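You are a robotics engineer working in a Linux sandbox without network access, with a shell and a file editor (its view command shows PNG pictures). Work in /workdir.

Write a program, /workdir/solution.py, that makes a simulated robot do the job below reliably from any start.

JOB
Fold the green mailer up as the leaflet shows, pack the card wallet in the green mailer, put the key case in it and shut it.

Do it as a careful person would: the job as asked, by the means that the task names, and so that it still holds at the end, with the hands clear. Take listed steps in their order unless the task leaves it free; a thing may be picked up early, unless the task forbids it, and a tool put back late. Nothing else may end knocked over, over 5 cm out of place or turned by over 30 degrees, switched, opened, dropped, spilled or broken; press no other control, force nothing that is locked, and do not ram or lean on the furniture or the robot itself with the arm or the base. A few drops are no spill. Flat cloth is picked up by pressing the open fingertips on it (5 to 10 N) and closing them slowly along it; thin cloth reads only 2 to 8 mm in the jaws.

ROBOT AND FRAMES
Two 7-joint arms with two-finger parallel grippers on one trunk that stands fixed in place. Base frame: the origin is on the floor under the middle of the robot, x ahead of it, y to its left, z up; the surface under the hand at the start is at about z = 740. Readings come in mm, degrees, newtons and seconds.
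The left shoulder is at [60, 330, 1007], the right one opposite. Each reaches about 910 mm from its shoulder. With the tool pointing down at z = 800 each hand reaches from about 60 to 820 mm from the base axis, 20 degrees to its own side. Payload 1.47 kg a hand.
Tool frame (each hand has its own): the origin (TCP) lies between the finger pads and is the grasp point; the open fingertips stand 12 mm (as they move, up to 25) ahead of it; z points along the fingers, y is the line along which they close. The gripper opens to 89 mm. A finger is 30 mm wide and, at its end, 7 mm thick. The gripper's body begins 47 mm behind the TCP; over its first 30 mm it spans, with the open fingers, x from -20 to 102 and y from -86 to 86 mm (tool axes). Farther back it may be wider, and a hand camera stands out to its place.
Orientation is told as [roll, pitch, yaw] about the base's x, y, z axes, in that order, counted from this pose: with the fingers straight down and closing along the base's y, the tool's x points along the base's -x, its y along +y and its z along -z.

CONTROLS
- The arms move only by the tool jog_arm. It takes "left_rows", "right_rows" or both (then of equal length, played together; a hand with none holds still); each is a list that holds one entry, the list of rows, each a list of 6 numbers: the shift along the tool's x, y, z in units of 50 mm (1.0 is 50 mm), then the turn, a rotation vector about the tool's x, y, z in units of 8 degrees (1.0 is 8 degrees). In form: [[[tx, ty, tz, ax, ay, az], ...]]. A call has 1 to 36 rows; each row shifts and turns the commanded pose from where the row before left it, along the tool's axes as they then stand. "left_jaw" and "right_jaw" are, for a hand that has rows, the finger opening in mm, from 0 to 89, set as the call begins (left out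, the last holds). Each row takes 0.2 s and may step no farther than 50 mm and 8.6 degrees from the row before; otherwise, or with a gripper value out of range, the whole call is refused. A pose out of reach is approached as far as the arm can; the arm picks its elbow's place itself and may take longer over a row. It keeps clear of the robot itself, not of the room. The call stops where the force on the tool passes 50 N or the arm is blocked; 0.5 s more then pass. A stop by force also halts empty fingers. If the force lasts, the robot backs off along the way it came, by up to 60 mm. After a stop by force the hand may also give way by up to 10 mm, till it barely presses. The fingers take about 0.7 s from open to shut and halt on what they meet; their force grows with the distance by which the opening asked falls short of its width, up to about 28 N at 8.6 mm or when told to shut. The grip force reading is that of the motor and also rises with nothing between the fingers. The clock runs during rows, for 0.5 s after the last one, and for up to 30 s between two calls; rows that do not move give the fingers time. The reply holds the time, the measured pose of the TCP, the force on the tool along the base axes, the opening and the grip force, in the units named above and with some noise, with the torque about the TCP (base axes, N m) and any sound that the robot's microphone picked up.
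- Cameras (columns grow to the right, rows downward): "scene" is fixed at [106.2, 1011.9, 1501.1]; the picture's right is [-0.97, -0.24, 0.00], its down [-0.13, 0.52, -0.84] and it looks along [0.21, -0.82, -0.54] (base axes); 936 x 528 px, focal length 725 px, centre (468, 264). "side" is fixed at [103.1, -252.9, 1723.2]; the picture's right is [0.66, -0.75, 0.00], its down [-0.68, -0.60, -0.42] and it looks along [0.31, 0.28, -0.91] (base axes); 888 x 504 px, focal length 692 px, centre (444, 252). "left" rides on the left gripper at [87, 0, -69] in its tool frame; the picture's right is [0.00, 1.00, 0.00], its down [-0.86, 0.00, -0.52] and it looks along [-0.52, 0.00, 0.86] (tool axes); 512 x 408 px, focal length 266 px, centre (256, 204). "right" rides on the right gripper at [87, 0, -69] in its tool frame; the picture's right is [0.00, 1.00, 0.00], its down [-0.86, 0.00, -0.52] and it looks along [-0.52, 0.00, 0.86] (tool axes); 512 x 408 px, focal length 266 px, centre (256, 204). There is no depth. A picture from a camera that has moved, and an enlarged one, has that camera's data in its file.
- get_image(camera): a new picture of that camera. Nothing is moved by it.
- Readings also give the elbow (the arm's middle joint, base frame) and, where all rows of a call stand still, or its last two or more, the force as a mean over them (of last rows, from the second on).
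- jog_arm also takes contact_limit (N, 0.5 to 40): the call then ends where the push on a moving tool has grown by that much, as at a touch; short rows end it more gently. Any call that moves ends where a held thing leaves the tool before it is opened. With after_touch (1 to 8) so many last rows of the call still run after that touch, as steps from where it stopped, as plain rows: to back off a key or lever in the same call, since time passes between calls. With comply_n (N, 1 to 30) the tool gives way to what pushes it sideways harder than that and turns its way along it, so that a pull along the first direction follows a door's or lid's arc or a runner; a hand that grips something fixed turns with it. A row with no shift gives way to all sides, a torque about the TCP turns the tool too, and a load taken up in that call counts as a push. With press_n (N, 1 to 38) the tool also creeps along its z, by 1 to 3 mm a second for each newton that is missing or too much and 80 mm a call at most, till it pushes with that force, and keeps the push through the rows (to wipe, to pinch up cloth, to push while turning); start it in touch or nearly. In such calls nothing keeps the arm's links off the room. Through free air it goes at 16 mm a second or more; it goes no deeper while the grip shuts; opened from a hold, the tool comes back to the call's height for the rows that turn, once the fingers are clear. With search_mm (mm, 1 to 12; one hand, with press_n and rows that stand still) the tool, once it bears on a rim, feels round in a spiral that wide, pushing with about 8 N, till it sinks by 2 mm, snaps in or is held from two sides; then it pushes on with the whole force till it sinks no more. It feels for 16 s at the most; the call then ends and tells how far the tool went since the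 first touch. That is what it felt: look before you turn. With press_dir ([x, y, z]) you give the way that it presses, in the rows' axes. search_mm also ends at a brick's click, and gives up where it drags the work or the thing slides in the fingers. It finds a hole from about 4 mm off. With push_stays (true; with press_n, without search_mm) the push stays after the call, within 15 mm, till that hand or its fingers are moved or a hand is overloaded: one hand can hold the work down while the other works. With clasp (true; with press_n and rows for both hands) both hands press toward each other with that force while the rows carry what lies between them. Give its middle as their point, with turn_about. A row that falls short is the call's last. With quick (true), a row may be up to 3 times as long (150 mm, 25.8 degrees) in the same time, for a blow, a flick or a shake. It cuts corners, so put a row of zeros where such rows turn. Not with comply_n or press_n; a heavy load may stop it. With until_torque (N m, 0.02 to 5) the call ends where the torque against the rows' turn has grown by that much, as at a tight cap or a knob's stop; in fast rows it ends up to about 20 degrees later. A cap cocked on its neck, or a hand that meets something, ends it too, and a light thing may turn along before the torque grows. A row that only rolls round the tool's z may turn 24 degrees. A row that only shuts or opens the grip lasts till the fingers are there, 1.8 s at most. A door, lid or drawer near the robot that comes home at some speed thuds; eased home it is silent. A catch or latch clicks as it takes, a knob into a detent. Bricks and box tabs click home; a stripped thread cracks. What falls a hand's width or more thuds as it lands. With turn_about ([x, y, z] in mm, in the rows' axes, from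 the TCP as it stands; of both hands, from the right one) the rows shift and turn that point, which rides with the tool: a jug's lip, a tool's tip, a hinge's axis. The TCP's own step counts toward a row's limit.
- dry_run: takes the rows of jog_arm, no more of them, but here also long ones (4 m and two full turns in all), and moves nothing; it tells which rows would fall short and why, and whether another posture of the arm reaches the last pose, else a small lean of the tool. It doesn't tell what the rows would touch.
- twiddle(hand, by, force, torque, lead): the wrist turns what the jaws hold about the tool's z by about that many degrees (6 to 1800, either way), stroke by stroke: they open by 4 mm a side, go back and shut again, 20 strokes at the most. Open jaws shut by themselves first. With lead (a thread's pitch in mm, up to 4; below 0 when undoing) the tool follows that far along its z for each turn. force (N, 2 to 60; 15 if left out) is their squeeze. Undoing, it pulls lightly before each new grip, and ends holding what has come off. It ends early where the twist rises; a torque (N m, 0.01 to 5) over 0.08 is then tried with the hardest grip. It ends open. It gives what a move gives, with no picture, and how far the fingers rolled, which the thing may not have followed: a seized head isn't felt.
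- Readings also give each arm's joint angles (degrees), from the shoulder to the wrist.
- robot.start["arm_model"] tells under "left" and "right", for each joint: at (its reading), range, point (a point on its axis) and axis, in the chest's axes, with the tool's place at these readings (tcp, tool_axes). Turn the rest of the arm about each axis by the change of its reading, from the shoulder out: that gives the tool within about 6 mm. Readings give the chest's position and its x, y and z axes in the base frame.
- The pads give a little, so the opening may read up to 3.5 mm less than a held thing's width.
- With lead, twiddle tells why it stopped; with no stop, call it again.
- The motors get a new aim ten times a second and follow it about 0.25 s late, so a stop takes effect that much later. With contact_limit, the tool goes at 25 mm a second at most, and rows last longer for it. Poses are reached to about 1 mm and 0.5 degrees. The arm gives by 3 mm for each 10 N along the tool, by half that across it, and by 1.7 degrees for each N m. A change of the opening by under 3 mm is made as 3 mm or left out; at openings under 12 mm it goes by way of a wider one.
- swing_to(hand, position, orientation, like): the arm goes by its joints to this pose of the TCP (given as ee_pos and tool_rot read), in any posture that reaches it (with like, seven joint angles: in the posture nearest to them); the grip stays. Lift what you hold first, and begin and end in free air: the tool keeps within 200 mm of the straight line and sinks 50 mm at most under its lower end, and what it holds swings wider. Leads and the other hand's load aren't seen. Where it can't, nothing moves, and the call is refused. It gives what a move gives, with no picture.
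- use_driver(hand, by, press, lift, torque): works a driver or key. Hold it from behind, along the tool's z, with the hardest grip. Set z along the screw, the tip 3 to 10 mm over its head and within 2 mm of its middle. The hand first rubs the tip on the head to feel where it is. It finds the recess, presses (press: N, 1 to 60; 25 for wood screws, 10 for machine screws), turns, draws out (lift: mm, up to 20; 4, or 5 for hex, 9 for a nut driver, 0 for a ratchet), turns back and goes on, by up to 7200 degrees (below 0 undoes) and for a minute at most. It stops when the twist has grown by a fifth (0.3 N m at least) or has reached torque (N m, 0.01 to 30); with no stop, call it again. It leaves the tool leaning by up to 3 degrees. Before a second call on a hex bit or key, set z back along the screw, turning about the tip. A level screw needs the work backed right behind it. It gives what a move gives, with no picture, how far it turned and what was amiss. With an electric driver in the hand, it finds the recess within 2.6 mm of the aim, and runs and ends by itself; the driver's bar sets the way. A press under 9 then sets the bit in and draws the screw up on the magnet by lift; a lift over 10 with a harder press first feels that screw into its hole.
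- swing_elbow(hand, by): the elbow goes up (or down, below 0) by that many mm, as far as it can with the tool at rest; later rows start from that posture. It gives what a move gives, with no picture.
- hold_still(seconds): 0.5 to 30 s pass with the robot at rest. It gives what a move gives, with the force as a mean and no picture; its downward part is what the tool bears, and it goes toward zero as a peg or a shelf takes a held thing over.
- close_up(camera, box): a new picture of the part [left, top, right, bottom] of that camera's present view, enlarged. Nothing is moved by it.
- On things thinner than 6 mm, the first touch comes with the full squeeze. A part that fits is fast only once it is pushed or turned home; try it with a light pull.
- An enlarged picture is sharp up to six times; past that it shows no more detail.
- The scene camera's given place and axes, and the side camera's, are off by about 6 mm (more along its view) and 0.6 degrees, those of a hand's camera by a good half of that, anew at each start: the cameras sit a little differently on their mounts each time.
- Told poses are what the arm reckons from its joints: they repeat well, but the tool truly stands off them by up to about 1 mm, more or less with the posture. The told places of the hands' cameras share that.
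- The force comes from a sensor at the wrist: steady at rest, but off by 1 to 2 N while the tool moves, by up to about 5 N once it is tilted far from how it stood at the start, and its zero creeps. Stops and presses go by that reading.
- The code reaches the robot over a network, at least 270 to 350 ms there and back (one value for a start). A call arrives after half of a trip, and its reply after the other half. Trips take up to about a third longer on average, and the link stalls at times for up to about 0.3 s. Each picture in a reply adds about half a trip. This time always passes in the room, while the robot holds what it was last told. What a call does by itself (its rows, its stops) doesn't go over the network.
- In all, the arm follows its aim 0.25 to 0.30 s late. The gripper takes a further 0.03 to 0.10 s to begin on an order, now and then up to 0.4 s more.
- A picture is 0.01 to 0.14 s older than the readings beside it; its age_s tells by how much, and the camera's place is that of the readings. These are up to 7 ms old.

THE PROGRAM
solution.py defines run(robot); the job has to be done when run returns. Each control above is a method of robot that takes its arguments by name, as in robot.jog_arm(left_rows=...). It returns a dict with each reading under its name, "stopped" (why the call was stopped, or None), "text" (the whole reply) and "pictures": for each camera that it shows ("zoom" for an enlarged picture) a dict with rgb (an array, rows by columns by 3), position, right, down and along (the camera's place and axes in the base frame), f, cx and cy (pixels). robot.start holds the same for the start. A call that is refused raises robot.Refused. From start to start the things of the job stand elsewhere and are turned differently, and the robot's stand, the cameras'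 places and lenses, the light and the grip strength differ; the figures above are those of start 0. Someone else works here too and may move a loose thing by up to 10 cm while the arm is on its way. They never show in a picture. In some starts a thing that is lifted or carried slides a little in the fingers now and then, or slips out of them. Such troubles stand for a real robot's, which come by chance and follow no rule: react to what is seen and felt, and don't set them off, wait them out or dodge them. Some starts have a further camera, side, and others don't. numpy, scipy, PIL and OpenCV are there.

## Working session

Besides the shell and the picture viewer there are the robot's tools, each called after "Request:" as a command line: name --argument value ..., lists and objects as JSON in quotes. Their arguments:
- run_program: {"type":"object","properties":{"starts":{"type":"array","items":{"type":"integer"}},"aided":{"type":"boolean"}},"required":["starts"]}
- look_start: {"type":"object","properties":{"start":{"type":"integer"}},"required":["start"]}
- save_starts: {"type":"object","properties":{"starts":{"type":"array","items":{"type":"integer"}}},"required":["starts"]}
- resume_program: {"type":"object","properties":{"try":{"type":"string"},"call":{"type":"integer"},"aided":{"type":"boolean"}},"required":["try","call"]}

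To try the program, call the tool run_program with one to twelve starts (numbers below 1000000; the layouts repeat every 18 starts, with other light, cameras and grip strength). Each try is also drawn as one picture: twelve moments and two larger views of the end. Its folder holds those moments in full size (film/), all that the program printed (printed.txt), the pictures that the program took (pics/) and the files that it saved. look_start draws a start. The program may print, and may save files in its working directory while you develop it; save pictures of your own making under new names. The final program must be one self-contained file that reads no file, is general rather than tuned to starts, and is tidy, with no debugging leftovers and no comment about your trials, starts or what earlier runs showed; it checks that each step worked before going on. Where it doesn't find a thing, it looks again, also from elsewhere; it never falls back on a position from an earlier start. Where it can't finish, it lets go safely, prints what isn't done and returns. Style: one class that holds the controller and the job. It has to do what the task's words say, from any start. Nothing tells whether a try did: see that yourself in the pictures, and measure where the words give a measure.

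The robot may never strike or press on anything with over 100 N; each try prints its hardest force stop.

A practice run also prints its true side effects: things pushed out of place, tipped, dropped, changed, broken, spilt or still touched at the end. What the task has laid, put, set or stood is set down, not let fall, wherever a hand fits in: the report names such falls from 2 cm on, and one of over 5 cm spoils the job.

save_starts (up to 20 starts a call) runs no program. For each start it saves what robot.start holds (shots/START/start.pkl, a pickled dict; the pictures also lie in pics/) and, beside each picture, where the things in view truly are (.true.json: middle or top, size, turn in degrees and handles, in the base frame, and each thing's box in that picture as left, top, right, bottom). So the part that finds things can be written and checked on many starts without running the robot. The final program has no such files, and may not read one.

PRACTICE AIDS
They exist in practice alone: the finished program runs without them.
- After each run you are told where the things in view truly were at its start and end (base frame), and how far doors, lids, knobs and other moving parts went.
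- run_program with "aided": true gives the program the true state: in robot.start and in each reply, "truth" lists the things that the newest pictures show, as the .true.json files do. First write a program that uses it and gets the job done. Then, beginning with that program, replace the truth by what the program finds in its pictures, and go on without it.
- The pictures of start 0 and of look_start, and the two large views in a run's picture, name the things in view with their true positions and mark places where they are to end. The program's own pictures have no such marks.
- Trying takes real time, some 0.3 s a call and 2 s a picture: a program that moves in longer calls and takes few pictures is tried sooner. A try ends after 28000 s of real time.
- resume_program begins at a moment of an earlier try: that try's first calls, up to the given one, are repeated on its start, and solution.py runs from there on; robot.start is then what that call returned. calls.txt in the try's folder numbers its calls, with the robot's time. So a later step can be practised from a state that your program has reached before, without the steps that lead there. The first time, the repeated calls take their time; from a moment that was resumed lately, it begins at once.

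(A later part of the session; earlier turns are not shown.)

View /tmp/a.png

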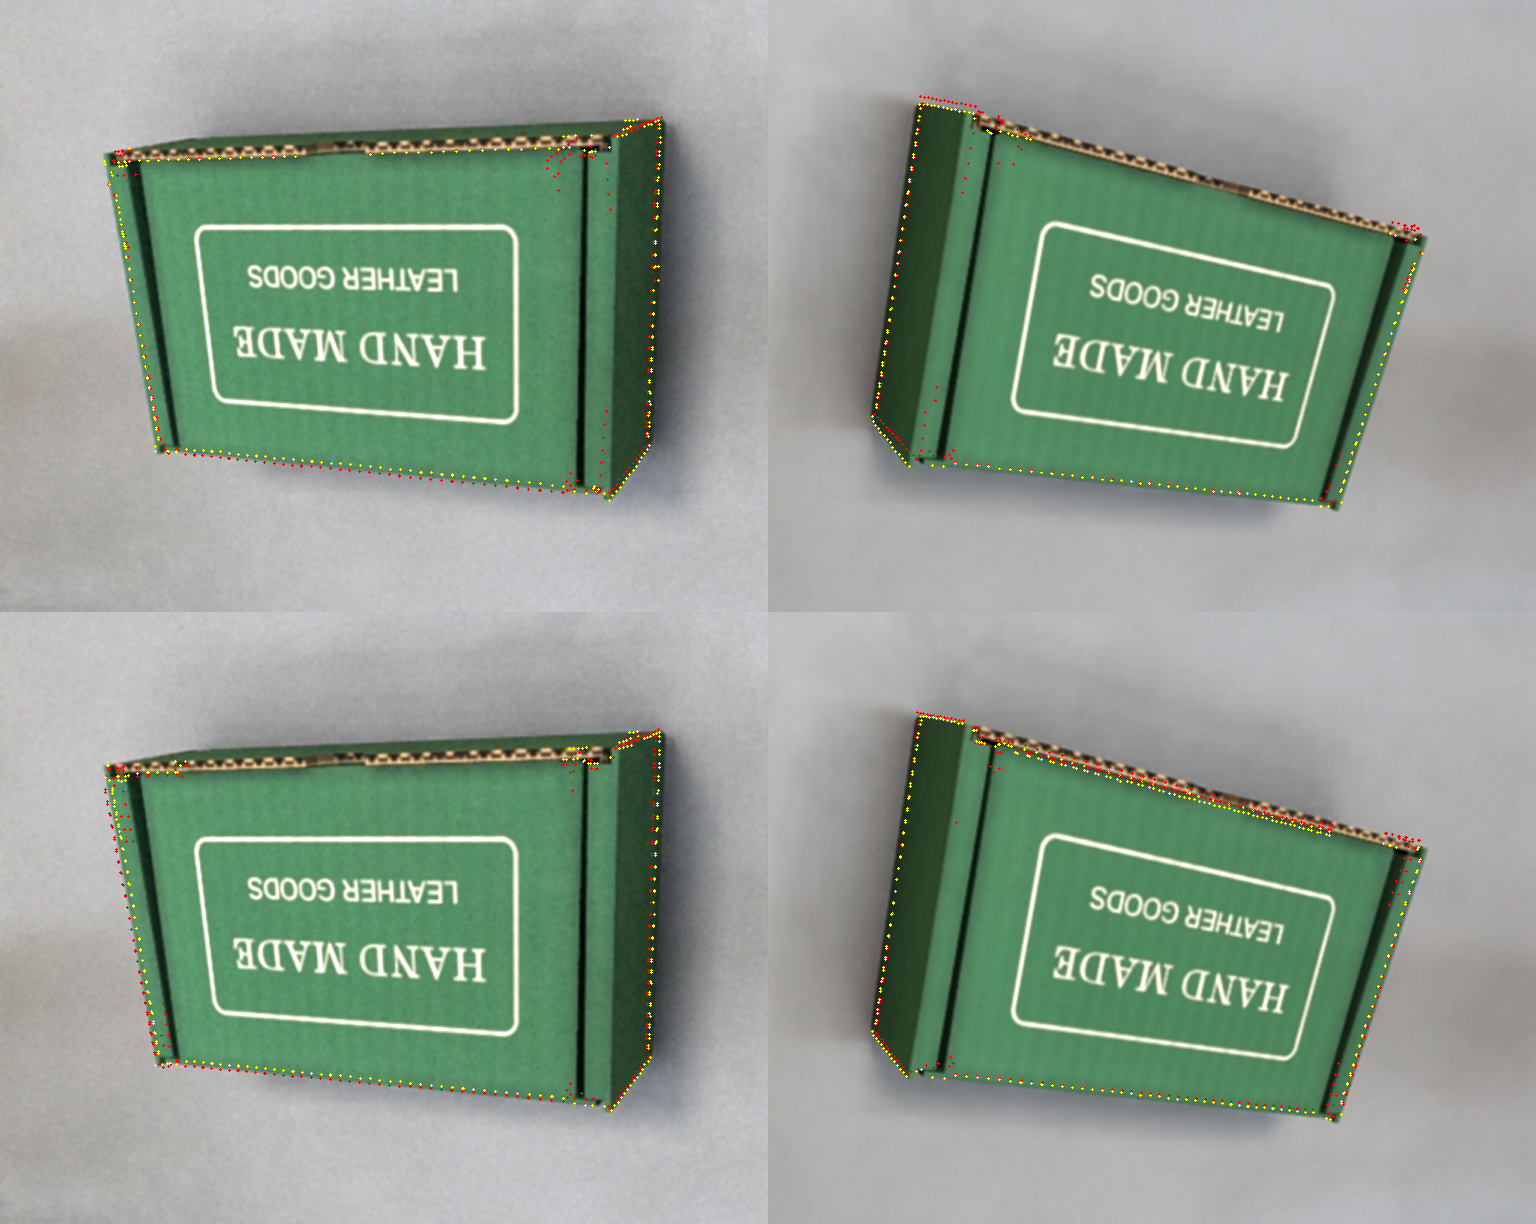

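```bash
cd /workdir && ls && wc -l job.py
```

```text
chk.py
dev.py
e1.py
ed.py
fitc.py
geo.py
job.py
job_050.py
job_053.py
job_057.py
job_061.py
job_064.py
job_v0.py
kin.py
layouts.json
lg.sh
lib.py
lib_046.py
mk.py
mock.py
model.py
mont.py
off.py
ov.py
pics
rect.py
rolls.py
runs
shots
solution.py
sq.sh
start0
steps.py
steps_046.py
t1.py
t10.py
t11.py
t12.py
t13.py
t14.py
t15.py
t16.py
t17.py
t18.py
t19.py
t2.py
t20.py
t21.py
t22.py
t23.py
t24.py
t25.py
t26.py
t3.py
t4.py
t5.py
t6.py
t7.py
t8.py
t9.py
x1.py
x2.py
x3.py
1325 job.py
```

```bash
cd /workdir && sed -n 1,520p job.py
```

```text
"""Folds the green mailer, packs the card wallet and the key case in it and shuts it.

Creased card springs back, so every panel is bent well past its place and held there while the
other hand holds the mailer.  After each stroke both hand cameras look, and a hinged model of the
mailer is fitted to the pictures: that tells where it lies and whether the stroke worked.

Mailer axes (mm): origin on the table under the middle of the base, u toward the lid, v to the
left, z up.  Strokes are written for the left side and mirrored for the right one.
"""
import itertools
import re

import cv2
import numpy as np
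from scipy.spatial.transform import Rotation

TABLE = 740.0
HIGH = 300.0                        # height over the table at which the hands swing
PLATE = 185.0                       # the fingertips keep this far ahead to clear the robot's base plate
REACH = 790.0                       # how far ahead an item can be picked up
NEAR = 170.0                        # within this of its middle the mailer may hide or prop up an item
SKIN = 1.5                          # half the thickness of the card
HANDS = {1: "left", -1: "right"}
DOWN = np.diag([-1.0, 1.0, -1.0])   # the tool's axes at zero roll, pitch and yaw
UP = np.array([0.0, 0.0, 1.0])
# width, length and thickness; hue, its spread, and the least saturation of the leather
ITEMS = {"card wallet": ((58, 96, 16), (23, 10, 0.52)), "key case": ((42, 88, 16), (0, 13, 0.38))}


def vec(*parts):
    return np.array(parts, float)


def unit(a):
    return a / np.linalg.norm(a)


def cos(degrees):
    return np.cos(np.radians(degrees))


def sin(degrees):
    return np.sin(np.radians(degrees))


def turn(axis, degrees):
    return Rotation.from_euler(axis, degrees, degrees=True).as_matrix()


def spin(vector):
    return Rotation.from_rotvec(vector).as_matrix()


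def arc(a, b):
    """Rotation vector of the shortest turn from direction a to direction b."""
    axis = np.cross(a, b)
    size = np.linalg.norm(axis)
    return axis / max(size, 1e-9) * np.arctan2(size, a @ b)


def tool(lean_u=0, lean_v=0, heading=180):
    """Axes of a tool that points down, its top leaning toward u and v, its camera toward heading."""
    along = -vec(np.tan(np.radians(lean_u)), np.tan(np.radians(lean_v)), 1)
    return spin(arc(-UP, along)) @ turn("z", heading - 180) @ DOWN


def ahead(jaw):
    """How far the fingertips stand ahead of the TCP at this opening."""
    return np.interp(jaw, [0, 20, 40, 60, 75, 89], [24.3, 24.9, 24.1, 21.0, 16.9, 12.0])


def droop(axes, jaw=0):
    """How far the lowest corner of the fingertips lies under their middle."""
    return 15 * abs(axes[2, 0]) + (jaw / 2 + 5.3) * abs(axes[2, 1])


def corner(axes, normal):
    """Where the shut fingertips first meet a face with this normal, from their middle."""
    return -axes[:, :2] @ (vec(15, 5.3) * np.tanh(normal @ axes[:, :2] / 0.15))


def above(pose, height):
    return pose[0] + height * UP, pose[1]


def blank():
    """The panels: parent, a point of the crease, its direction, and the outline on the flat blank."""
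    def whole(half):
        return half + [(u, -v) for u, v in half[::-1]]

    panels = {
        "base": (None, None, None, whole([(54, 90.7), (-54, 90.7)])),
        "front": ("base", (-54, 0), (0, 1), whole(
            [(-54, 87.2), (-111, 87.2), (-111, 11.5), (-106, 10.3), (-101.5, 6), (-100, 0.1)])),
        "back": ("base", (54, 0), (0, -1), whole([(112.1, 87.2), (54, 87.2)])),
        "lid": ("back", (112.1, 0), (0, -1), whole([(216.8, 79.2), (112.1, 79.2)])),
        "tuck": ("lid", (216.8, 0), (0, -1), whole(
            [(270, 55), (268.5, 63), (264, 70), (257, 74.5), (249, 76), (216.8, 76)])),
    }
    ear = [(57, 87.2), (57, 135), (60, 139), (94, 139), (108, 113), (109.5, 87.2)]
    wing = [(115, 79.2), (116.5, 88), (122, 99), (131, 109), (145, 120), (163, 130), (194, 129.5), (211, 79.2)]
    for side in HANDS:
        for name, parent, outline in (
                ("front ear", "front", [(-u, v) for u, v in ear]),
                ("back ear", "back", ear),
                ("wing", "lid", wing),
                ("outer", "base", [(-55.5, 90.7), (-55.5, 148.8), (55.5, 148.8), (55.5, 90.7)]),
                ("top", ("outer", side), [(-50.5, 148.8), (-50.5, 155.5), (50.5, 155.5), (50.5, 148.8)]),
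                ("inner", ("top", side), [(-50.5, 155.5), (-47.5, 213), (47.5, 213), (50.5, 155.5)])):
            panels[name, side] = (parent, (0, side * outline[0][1]), (side, 0), [(u, side * v) for u, v in outline])
    return panels


PANELS = blank()
# what the pictures are asked: where the mailer lies, its creases' angles, the hand cameras' errors
PLACE = ["x", "y", "heading"]
CREASES = list(PANELS)[1:]
MOUNTS = list(itertools.product(HANDS.values(), range(6)))


class MailerJob:
    """The controller and the job.  A stroke that goes wrong raises RuntimeError."""

    def __init__(self, robot):
        self.robot = robot
        self.now = robot.start
        self.aim = {hand: self.pose(hand) for hand in HANDS.values()}
        self.side = 1
        self.state = dict.fromkeys([*PLACE, *CREASES, *MOUNTS], 0.0)
        self.script = None          # while a stroke is rehearsed: each hand's poses
        self.carrying = False
        self.laid = False           # whether the item last carried was set down, and did not slip out
        self.post = None            # where the hands stand to watch the mailer, if they do
        self.clicks = 0             # heard since a side wall was begun
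        self.tries = 0              # how often the present stroke has been tried before
        self.expected = {}          # the angles at which it should leave the creases
        self.seen = {}              # each item's middle, yaw and pitch as last known
        self.random = np.random.default_rng(0)
        self.chart, self.marks = self.draw_blank()

    # ------------------------------------------------------------------ frames

    @property
    def own(self):
        return HANDS[self.side]

    @property
    def other(self):
        return HANDS[-self.side]

    @property
    def axes(self):
        """The mailer's axes in the base frame, mirrored for work on the right side."""
        return turn("z", self.state["heading"]) * vec(1, self.side, 1)

    @property
    def origin(self):
        return vec(self.state["x"], self.state["y"], TABLE)

    @property
    def lid(self):
        """The lid's angle to the table: 90 upright, 180 shut."""
        return self.state["back"] + self.state["lid"]

    def at(self, point, axes, jaw=0, part=(0, 0)):
        """The TCP pose that puts the fingertips (or a part of them, in tool x and y) on a mailer point."""
        tcp = vec(*point) - axes @ vec(*part, ahead(jaw))
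        return self.origin + self.axes @ tcp, self.axes @ axes * vec(1, self.side, 1)

    def pose(self, hand):
        return vec(*self.now[hand + "_ee_pos"]), turn("xyz", self.now[hand + "_tool_rot"]) @ DOWN

    def tip(self, hand):
        """Where the fingertips are, in mailer axes."""
        point, axes = self.pose(hand)
        return (point + axes[:, 2] * ahead(self.now[hand + "_width"]) - self.origin) @ self.axes

    # ------------------------------------------------------------------ arm model

    def chain(self, hand, joints):
        """For rows of joint angles: the TCPs, the tools' axes, the joints' points, and what each joint
        does to the tool (its shift in units of 200 mm, and its turn)."""
        model, chest = self.robot.start["arm_model"][hand], self.robot.start
        frame = np.tile(np.transpose(chest["chest axes"]), (len(joints), 1, 1))
        shift = np.tile(chest["chest position"], (len(joints), 1))
        points, axes = [], []
        for angle, point, axis in zip((joints - model["at"]).T, model["point"], model["axis"]):
            points.append(frame @ point + shift)
            axes.append(frame @ unit(vec(*axis)))
            frame = frame @ spin(np.outer(np.radians(angle), unit(vec(*axis))))
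            shift = points[-1] - frame @ point
        tcp, points, axes = frame @ model["tcp"] + shift, np.stack(points, 1), np.stack(axes, 1)
        return (tcp, frame @ np.transpose(model["tool_axes"]), points,
                np.concatenate([np.cross(axes, tcp[:, None] - points) / 200, axes], 2))

    def follow(self, hand, joints, pose, rounds, wrap=False):
        """Moves rows of joint angles toward a pose as the arm does: by the least change within their range."""
        low, high = np.transpose(self.robot.start["arm_model"][hand]["range"] + vec(3, -3))
        for _ in range(rounds):
            tcp, frame, _, lever = self.chain(hand, joints)
            twist = Rotation.from_matrix(pose[1] @ frame.transpose(0, 2, 1)).as_rotvec()
            miss = np.c_[(pose[0] - tcp) / 200, twist]
            for _ in range(1 if wrap else 2):
                square = lever.transpose(0, 2, 1) @ lever + 1e-3 * np.eye(6)
                step = np.degrees(lever @ np.linalg.solve(square, miss[..., None]))[..., 0]
                lever[((joints >= high) & (step > 0)) | ((joints <= low) & (step < 0))] = 0
            joints = joints + step * 25 / np.abs(step).max(1, keepdims=True).clip(25)
            if wrap:
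                joints[:, ::2] = (joints[:, ::2] + 180) % 360 - 180
            joints = joints.clip(low, high)
        return joints, np.abs(miss).max(1)

    def strain(self, hand, joints):
        """For rows of joint angles, by how much the arm is too near a singular posture, a joint's
        limit, its own column, the table or the other arm, and the base plate."""
        low, high = np.transpose(self.robot.start["arm_model"][hand]["range"])
        tcp, frame, points, lever = self.chain(hand, joints)
        shoulder, elbow, wrist, tip = points[:, 1], points[:, 3], points[:, 5], tcp + frame[:, :, 2] * ahead(0)
        fold = np.linalg.norm(wrist - shoulder, axis=1)
        return [(0.2 - np.linalg.svd(lever, compute_uv=False)[:, -1]) * 150,
                16 - np.minimum(joints - low, high - joints).min(1),
                np.maximum((235 - fold) / 3, (220 - fold) * 1.3),
                np.maximum(1050 - elbow[:, 2], 260 - elbow[:, 1] * np.sign(shoulder[:, 1])) / 8,
                np.minimum(PLATE - tip[:, 0], TABLE + 15 - tip[:, 2]) * 3]

    def posture(self, hand, poses):
        """The cost and the joint angles of the best posture in which to begin a run of poses."""
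        seeds = self.random.uniform(
            [-90, -60, -90, 60, -170, -90, -170], [90, 90, 90, 160, 170, 120, 170], (300, 7))
        joints, miss = self.follow(hand, seeds, poses[0], 22, True)
        first = joints = joints[miss < 0.004]
        if not len(first):
            return np.inf, self.now[hand + "_joint angles"]
        worst, last = 0, None
        for pose in poses:
            if last and np.linalg.norm(pose[0] - last[0]) / 20 + np.linalg.norm(pose[1] - last[1]) / 0.2 < 1 \
                    and pose[0][2] > TABLE + 35:
                continue
            before, last = joints, pose
            joints, miss = self.follow(hand, joints, pose, 4)
            jump = np.abs(joints - before).max(1)
            worst = np.maximum(worst, [*self.strain(hand, joints), (miss - 0.006) * 1000, (jump - 40) * 0.3])
        cost = worst.sum(0) + 6 * (first[:, 5] < 0)
        contortion = np.abs(first[:, [2, 4]]).sum(1) + 4 * (-30 - first[:, 1]).clip(0)
        best = np.argmin(cost + 0.015 * contortion)
        return cost[best], first[best]

    def give(self, hand, force):
        """How far the arm's springs let the fingertips give to a force."""
        _, frame, _, lever = (a[0] for a in self.chain(hand, np.array([self.now[hand + "_joint angles"]])))
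        lever = 200 * lever[:, :3] + np.cross(lever[:, 3:], frame[:, 2] * ahead(0))
        return (lever @ force / vec(115, 115, 77, 77, 77, 62, 62) / 1e4) @ lever + 0.12 * UP * force

    # ------------------------------------------------------------------ motion

    def line(self, hand, a, b, step, twist):
        """Poses from a to b.  A wide turn takes the way round that the wrist allows."""
        vector = Rotation.from_matrix(a[1].T @ b[1]).as_rotvec()
        length, angle = np.linalg.norm(b[0] - a[0]), np.degrees(np.linalg.norm(vector))
        if angle <= 30:
            count = int(max(length / step, angle / twist) + 0.999) or 1
            return [(a[0] + (b[0] - a[0]) * k / count, a[1] @ spin(vector * k / count)) for k in range(1, count + 1)]
        outward = 1 if hand == "left" else -1
        ends = []
        for point, axes in a, b:
            tilt = arc(-UP, axes[:, 2])
            level = spin(-tilt) @ axes @ DOWN
            wrist = point - 170 * axes[:, 2] - vec(60, 330 * outward, 0)
            least = outward * np.degrees(np.arctan2(wrist[1], wrist[0])) - 35
            yaw = outward * np.degrees(np.arctan2(level[1, 0], level[0, 0]))
            ends.append(np.r_[point, np.degrees(tilt), outward * ((yaw - least) % 360 + least)])
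        count = int(max(length / step, 1.05 * np.linalg.norm((ends[1] - ends[0])[3:]) / twist)) + 1
        return [(x[:3], spin(np.radians(x[3:6])) @ turn("z", x[6]) @ DOWN) for x in np.linspace(*ends, count + 1)[1:]]

    def path(self, hand, poses, step=30, twist=7.5):
        if self.script is not None and hand not in self.script:
            self.aim[hand] = self.hover(hand, poses[0])
            self.script[hand] = [self.aim[hand]]
        stops = [self.aim[hand], *poses]
        return [pose for a, b in zip(stops, poses) for pose in self.line(hand, a, b, step, twist)]

    def settle(self, *hands):
        for hand in hands or HANDS.values():
            self.aim[hand] = self.pose(hand)

    def play(self, paths, jaw=None, still=0, **options):
        """Runs the hands through their poses, one a row, and then lets them stand for some rows."""
        if self.script is not None:
            for hand, poses in paths.items():
                self.script[hand] += poses
                self.aim[hand] = self.script[hand][-1]
            return
        while still or any(paths.values()):
            count = max(map(len, paths.values())) + still
            paths = {hand: (poses + ([self.aim[hand]] + poses)[-1:] * count)[:count] for hand, poses in paths.items()}
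            orders, done, still = {}, min(count, 36), 0
            for hand, poses in paths.items():
                orders[hand + "_rows"] = [[
                    [*map(float, (b[0] - a[0]) @ a[1] / 50),
                     *map(float, Rotation.from_matrix(a[1].T @ b[1]).as_rotvec(degrees=True) / 8)]
                    for a, b in zip([self.aim[hand]] + poses, poses[:done])]]
                if jaw is not None:
                    orders[hand + "_jaw"] = float(jaw)
            self.now = self.robot.jog_arm(**orders, **options)
            self.clicks += "".join(re.findall("heard:.*", self.now["text"])).count("click")
            self.aim.update({hand: poses[done - 1] for hand, poses in paths.items()})
            short = max(map(float, re.findall(r"short by ([\d.]+) mm", self.now["text"])), default=0)
            why = self.now["stopped"] or ("out of reach" if short > 6 else "")
            if why or options:
                self.settle(*paths)
            if "left the tool" in why and not self.carrying:      # card that only brushed the fingers
                row = int((re.findall(r"row (\d+)", why) or [1])[0]) - 1
                paths = {hand: self.path(hand, poses[row:], 50, 8.5) for hand, poses in paths.items()}
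            elif why and "contact_limit" in options and "left the tool" not in why:
                return
            elif why:
                raise RuntimeError(why)
            else:
                paths = {hand: poses[done:] for hand, poses in paths.items()}

    def move(self, hand, *poses, step=30, **options):
        self.play({hand: self.path(hand, poses, step)}, **options)

    def grip(self, hand, jaw, still=4):
        self.play({hand: []}, jaw, still)

    def pinch(self, hand, what, least, most, jaw=0):
        self.grip(hand, jaw, 5)
        if self.script is None and not least < self.now[hand + "_width"] < most:
            raise RuntimeError(f"{what} is not between the fingers")

    def wait(self, seconds):
        if self.script is None:
            self.now = self.robot.hold_still(seconds=seconds)

    def over(self, hand, pose, height=200, jaw=0):
        self.move(hand, above(pose, TABLE + height - pose[0][2]), step=40, jaw=jaw)

    def press(self, hand, poses, force, direction, still=0):
        """Runs through poses while pushing, and keeps the push."""
        way = [*map(float, direction @ self.aim[hand][1])]
        self.play({hand: poses}, still=still, press_n=float(force), press_dir=way, push_stays=True)

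    def load(self, hand, force, slack):
        """Shifts the aim till the fingertips push with about this force (mailer axes)."""
        for attempt in range(2):
            missing = self.axes @ force + self.now.get(hand + "_mean force", self.now[hand + "_wrist_force"])
            if attempt and np.linalg.norm(missing) < slack:
                return
            shift = self.give(hand, missing)
            point, axes = self.aim[hand]
            self.move(hand, (point + shift * min(1, 16 / np.linalg.norm(shift)), axes), step=8, still=3)

    def pin(self, hand, pose, force=30, brace=(0, 0)):
        """Presses the mailer down with fingertips that just reach it at this pose."""
        self.move(hand, above(pose, 8))
        if self.script is None and self.strain(hand, np.array([self.now[hand + "_joint angles"]]))[0] > 12:
            raise RuntimeError("the arm is too near a singular posture to press")
        self.move(hand, above(pose, -1), step=4)
        sag = self.give(hand, -UP)
        way = unit(sag / -sag[2] * vec(0.5, 0.5, 1) + 0.2 * self.axes @ vec(*brace, 0))
        point, axes = self.aim[hand]
        self.press(hand, [(point + way * force * 0.35 * k / 3, axes) for k in (1, 2, 3)], -force * way[2], way, 6)

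    def hold(self, hand, pose, force=30, brace=(0, 0), jaw=0):
        self.over(hand, pose, jaw=jaw)
        self.pin(hand, pose, force, brace)

    def on_card(self, u, v, axes, jaw=0):
        return self.at((u, v, 2 * SKIN + droop(axes, jaw)), axes, jaw)

    def hover(self, hand, pose):
        """A pose high over this one, on the hand's own side of the mailer and within easy reach."""
        outward = 1 if hand == "left" else -1
        y = self.state["y"] + outward * max(outward * (pose[0][1] - self.state["y"]), 160)
        point = vec(pose[0][0], y, TABLE + HIGH)
        reach = (point - 200 * pose[1][:, 2] - vec(60, 330 * outward, 0)) * vec(1, 1, 0)
        return point - unit(reach) * max(0, np.linalg.norm(reach) - 580), pose[1]

    def swing(self, hand, pose, joints=None):
        """Goes by the joints to a pose in free air; if there is no direct way, by the starting posture."""
        def go(point, axes, like):
            angles = Rotation.from_matrix(axes @ DOWN).as_euler("xyz", degrees=True)
            self.now = self.robot.swing_to(hand=hand, position=[*map(float, point)],
                                           orientation=[*map(float, angles)], like=[*map(float, like)])
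            self.settle(hand)

        self.post = None
        if joints is None:
            joints = self.posture(hand, [pose])[1]
        try:
            go(*pose, joints)
        except self.robot.Refused:
            aside = vec(400, 330 if hand == "left" else -330, TABLE + HIGH + 40), DOWN
            go(*aside, self.posture(hand, [aside])[1])
            go(*pose, joints)

    def perform(self, stroke, sides, *options):
        """Rehearses a stroke in its variants, swings the hands to the postures that suit the best one,
        and does it.  A stroke returns the angles at which it should leave the creases."""
        choices, state = [], dict(self.state)
        for variant in itertools.product(sides, *options):
            self.side, self.script = variant[0], {}
            expected = stroke(*variant[1:]) or {}
            for hand in self.script:
                self.move(hand, self.lifted(self.aim[hand]))
            runs, self.script, self.state = self.script, None, dict(state)
            starts = [(hand, poses[0], *self.posture(hand, poses)) for hand, poses in runs.items()]
            choices.append((sum(start[2] for start in starts) + len(choices), variant, starts, expected))
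            if min(choice[0] for choice in choices) < len(choices) + 2:
                break
        _, variant, starts, self.expected = min(choices, key=lambda choice: choice[0])
        self.side = variant[0]
        self.settle()
        for hand, pose, _, joints in starts:
            self.swing(hand, pose, joints)
        stroke(*variant[1:])

    @staticmethod
    def lifted(pose):
        return vec(*pose[0][:2], max(pose[0][2], TABLE + 220)), pose[1]

    def withdraw(self, back=0):
        """Lets go, draws the fingers back by so many mm, and takes the hands up and apart."""
        self.carrying = False
        for hand in HANDS.values():
            self.settle(hand)
            if self.tip(hand)[2] < 220 and 1.5 < self.now[hand + "_width"] < 20:
                self.grip(hand, 26)
        for distance in back, 0, 0:
            paths = {}
            for hand, (point, axes) in self.aim.items():
                if point[2] < TABLE + HIGH - 25:
                    clear = point - distance * axes[:, 2], axes
                    paths[hand] = self.path(hand, [clear, self.lifted(clear), self.hover(hand, clear)], 40)
            try:
                self.play(paths)
            except RuntimeError as trouble:
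                print("on the way up:", trouble)
            self.settle()

    # ------------------------------------------------------------------ seeing

    @staticmethod
    def draw_blank():
        """A chart of the flat blank (panel numbers, four cells a mm), and marks along the panels' edges:
        panel, u, v, z, the edge's direction, and on a crease the side to which its round bulges."""
        chart = np.zeros((2400, 2400), np.uint8)
        for number, (*_, outline) in enumerate(PANELS.values(), 1):
            cv2.fillPoly(chart, [np.int32(np.round(4 * np.fliplr(outline) + 1200))], number)
        marks = []
        for number, (*_, outline) in enumerate(PANELS.values()):
            for a, b in zip(np.array(outline), np.roll(outline, -1, 0)):
                count, way = int(np.linalg.norm(b - a) / 4), unit(b - a)
                for point in np.linspace(a, b, 2 * count + 1)[1::2]:
                    crease = all(chart[tuple(np.int32(4 * point + k * vec(way[1], -way[0]) + 1200))] for k in (-3, 3))
                    marks += [(number, *point, 0 if crease else k * SKIN, *way, 0, k * crease) for k in (-1, 1)]
        return chart, np.array(marks)

    @staticmethod
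    def frames(state):
        """For each panel the turn and the shift that take it from the flat blank to the base frame."""
        frames = {"base": (turn("z", state["heading"]), vec(state["x"], state["y"], TABLE + SKIN))}
        for name in CREASES:
            parent, point, way, _ = PANELS[name]
            axes, shift = frames[parent]
            fold, point = spin(np.radians(state[name]) * vec(*way, 0)), vec(*point, 0)
            frames[name] = axes @ fold, shift + axes @ (point - fold @ point)
        return [np.array(column) for column in zip(*frames.values())]

    def view(self, camera, picture):
        """Adds white-balanced colours, greenness and a mask of the hand's own fingers to a picture."""
        rgb = picture["rgb"].astype(np.float32)
        grey = (np.ptp(rgb, axis=2) < 0.3 * rgb.max(2)) & (rgb.min(2) > 50) & (rgb.max(2) < 250)
        if grey.sum() > 500:
            cast = np.median(rgb[grey] / rgb[grey].mean(1, keepdims=True), 0)
            rgb /= cast.astype(np.float32)
        rgb = cv2.GaussianBlur(rgb, (0, 0), 0.7)
        green = rgb[..., 1] - (rgb[..., 0] + rgb[..., 2]) / 2
        rows = (np.arange(len(rgb))[:, None] - picture["cy"]) / picture["f"]
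        fingers = (camera in HANDS.values()) & (rows > 0.12) & (rgb.max(2) < 70) & (green < 8)
        return dict(picture, camera=camera, rgb=rgb, green=green,
                    card=((green / (rgb.sum(2) + 30) - 0.02) / 0.07).clip(0, 1),
                    free=1 - cv2.dilate(np.float32(fingers), np.ones((5, 5))))

    def snap(self, camera, zoom=False):
        """A new picture, if asked enlarged to the mailer."""
        if zoom:
            whole = self.robot.start["pictures"][camera]
            point, axes = self.pose(camera)
            lens = dict(whole, camera=camera, position=point + axes @ vec(87, 0, -69), right=axes[:, 1],
                        down=axes @ vec(-0.856, 0, -0.516), along=axes @ vec(-0.516, 0, 0.856))
            pixels = self.project(lens, self.state, self.edges(self.state, self.marks))[0]
            size = vec(*whole["rgb"].shape[1::-1])
            half = size / 2 * min(1, ((np.ptp(pixels, axis=0) + 50) / size).max())
            middle = ((pixels.min(0) + pixels.max(0)) / 2).clip(half, size - half)
            reply = self.robot.close_up(camera=camera, box=[*map(int, np.r_[middle - half, middle + half])])
            return self.view(camera, reply["pictures"]["zoom"])
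        return self.view(camera, self.robot.get_image(camera=camera)["pictures"][camera])

    @staticmethod
    def lens(view, state):
        """The camera's place and axes, with the errors of its mount taken out."""
        errors = vec(*[state.get((view["camera"], k), 0) for k in range(6)])
        axes = np.array([view["right"], view["down"], view["along"]])
        return view["position"] + errors[:3] @ axes, spin(errors[3:] / 500) @ axes

    def project(self, view, state, points):
        place, axes = self.lens(view, state)
        local = (points - place) @ axes.T
        depth = local[..., 2].clip(1)
        return view["f"] * local[..., :2] / depth[..., None] + (view["cx"], view["cy"]), depth

    @staticmethod
    def sample(image, pixels):
        return cv2.remap(image, np.float32(pixels - 0.5), None, cv2.INTER_LINEAR)

    def edges(self, state, marks, along=0.0):
        axes, shifts = (column[np.int32(marks[:, 0])] for column in self.frames(state))
        return np.einsum("nij,nj->ni", axes, marks[:, 1:4] + along * marks[:, 4:7]) + shifts
```

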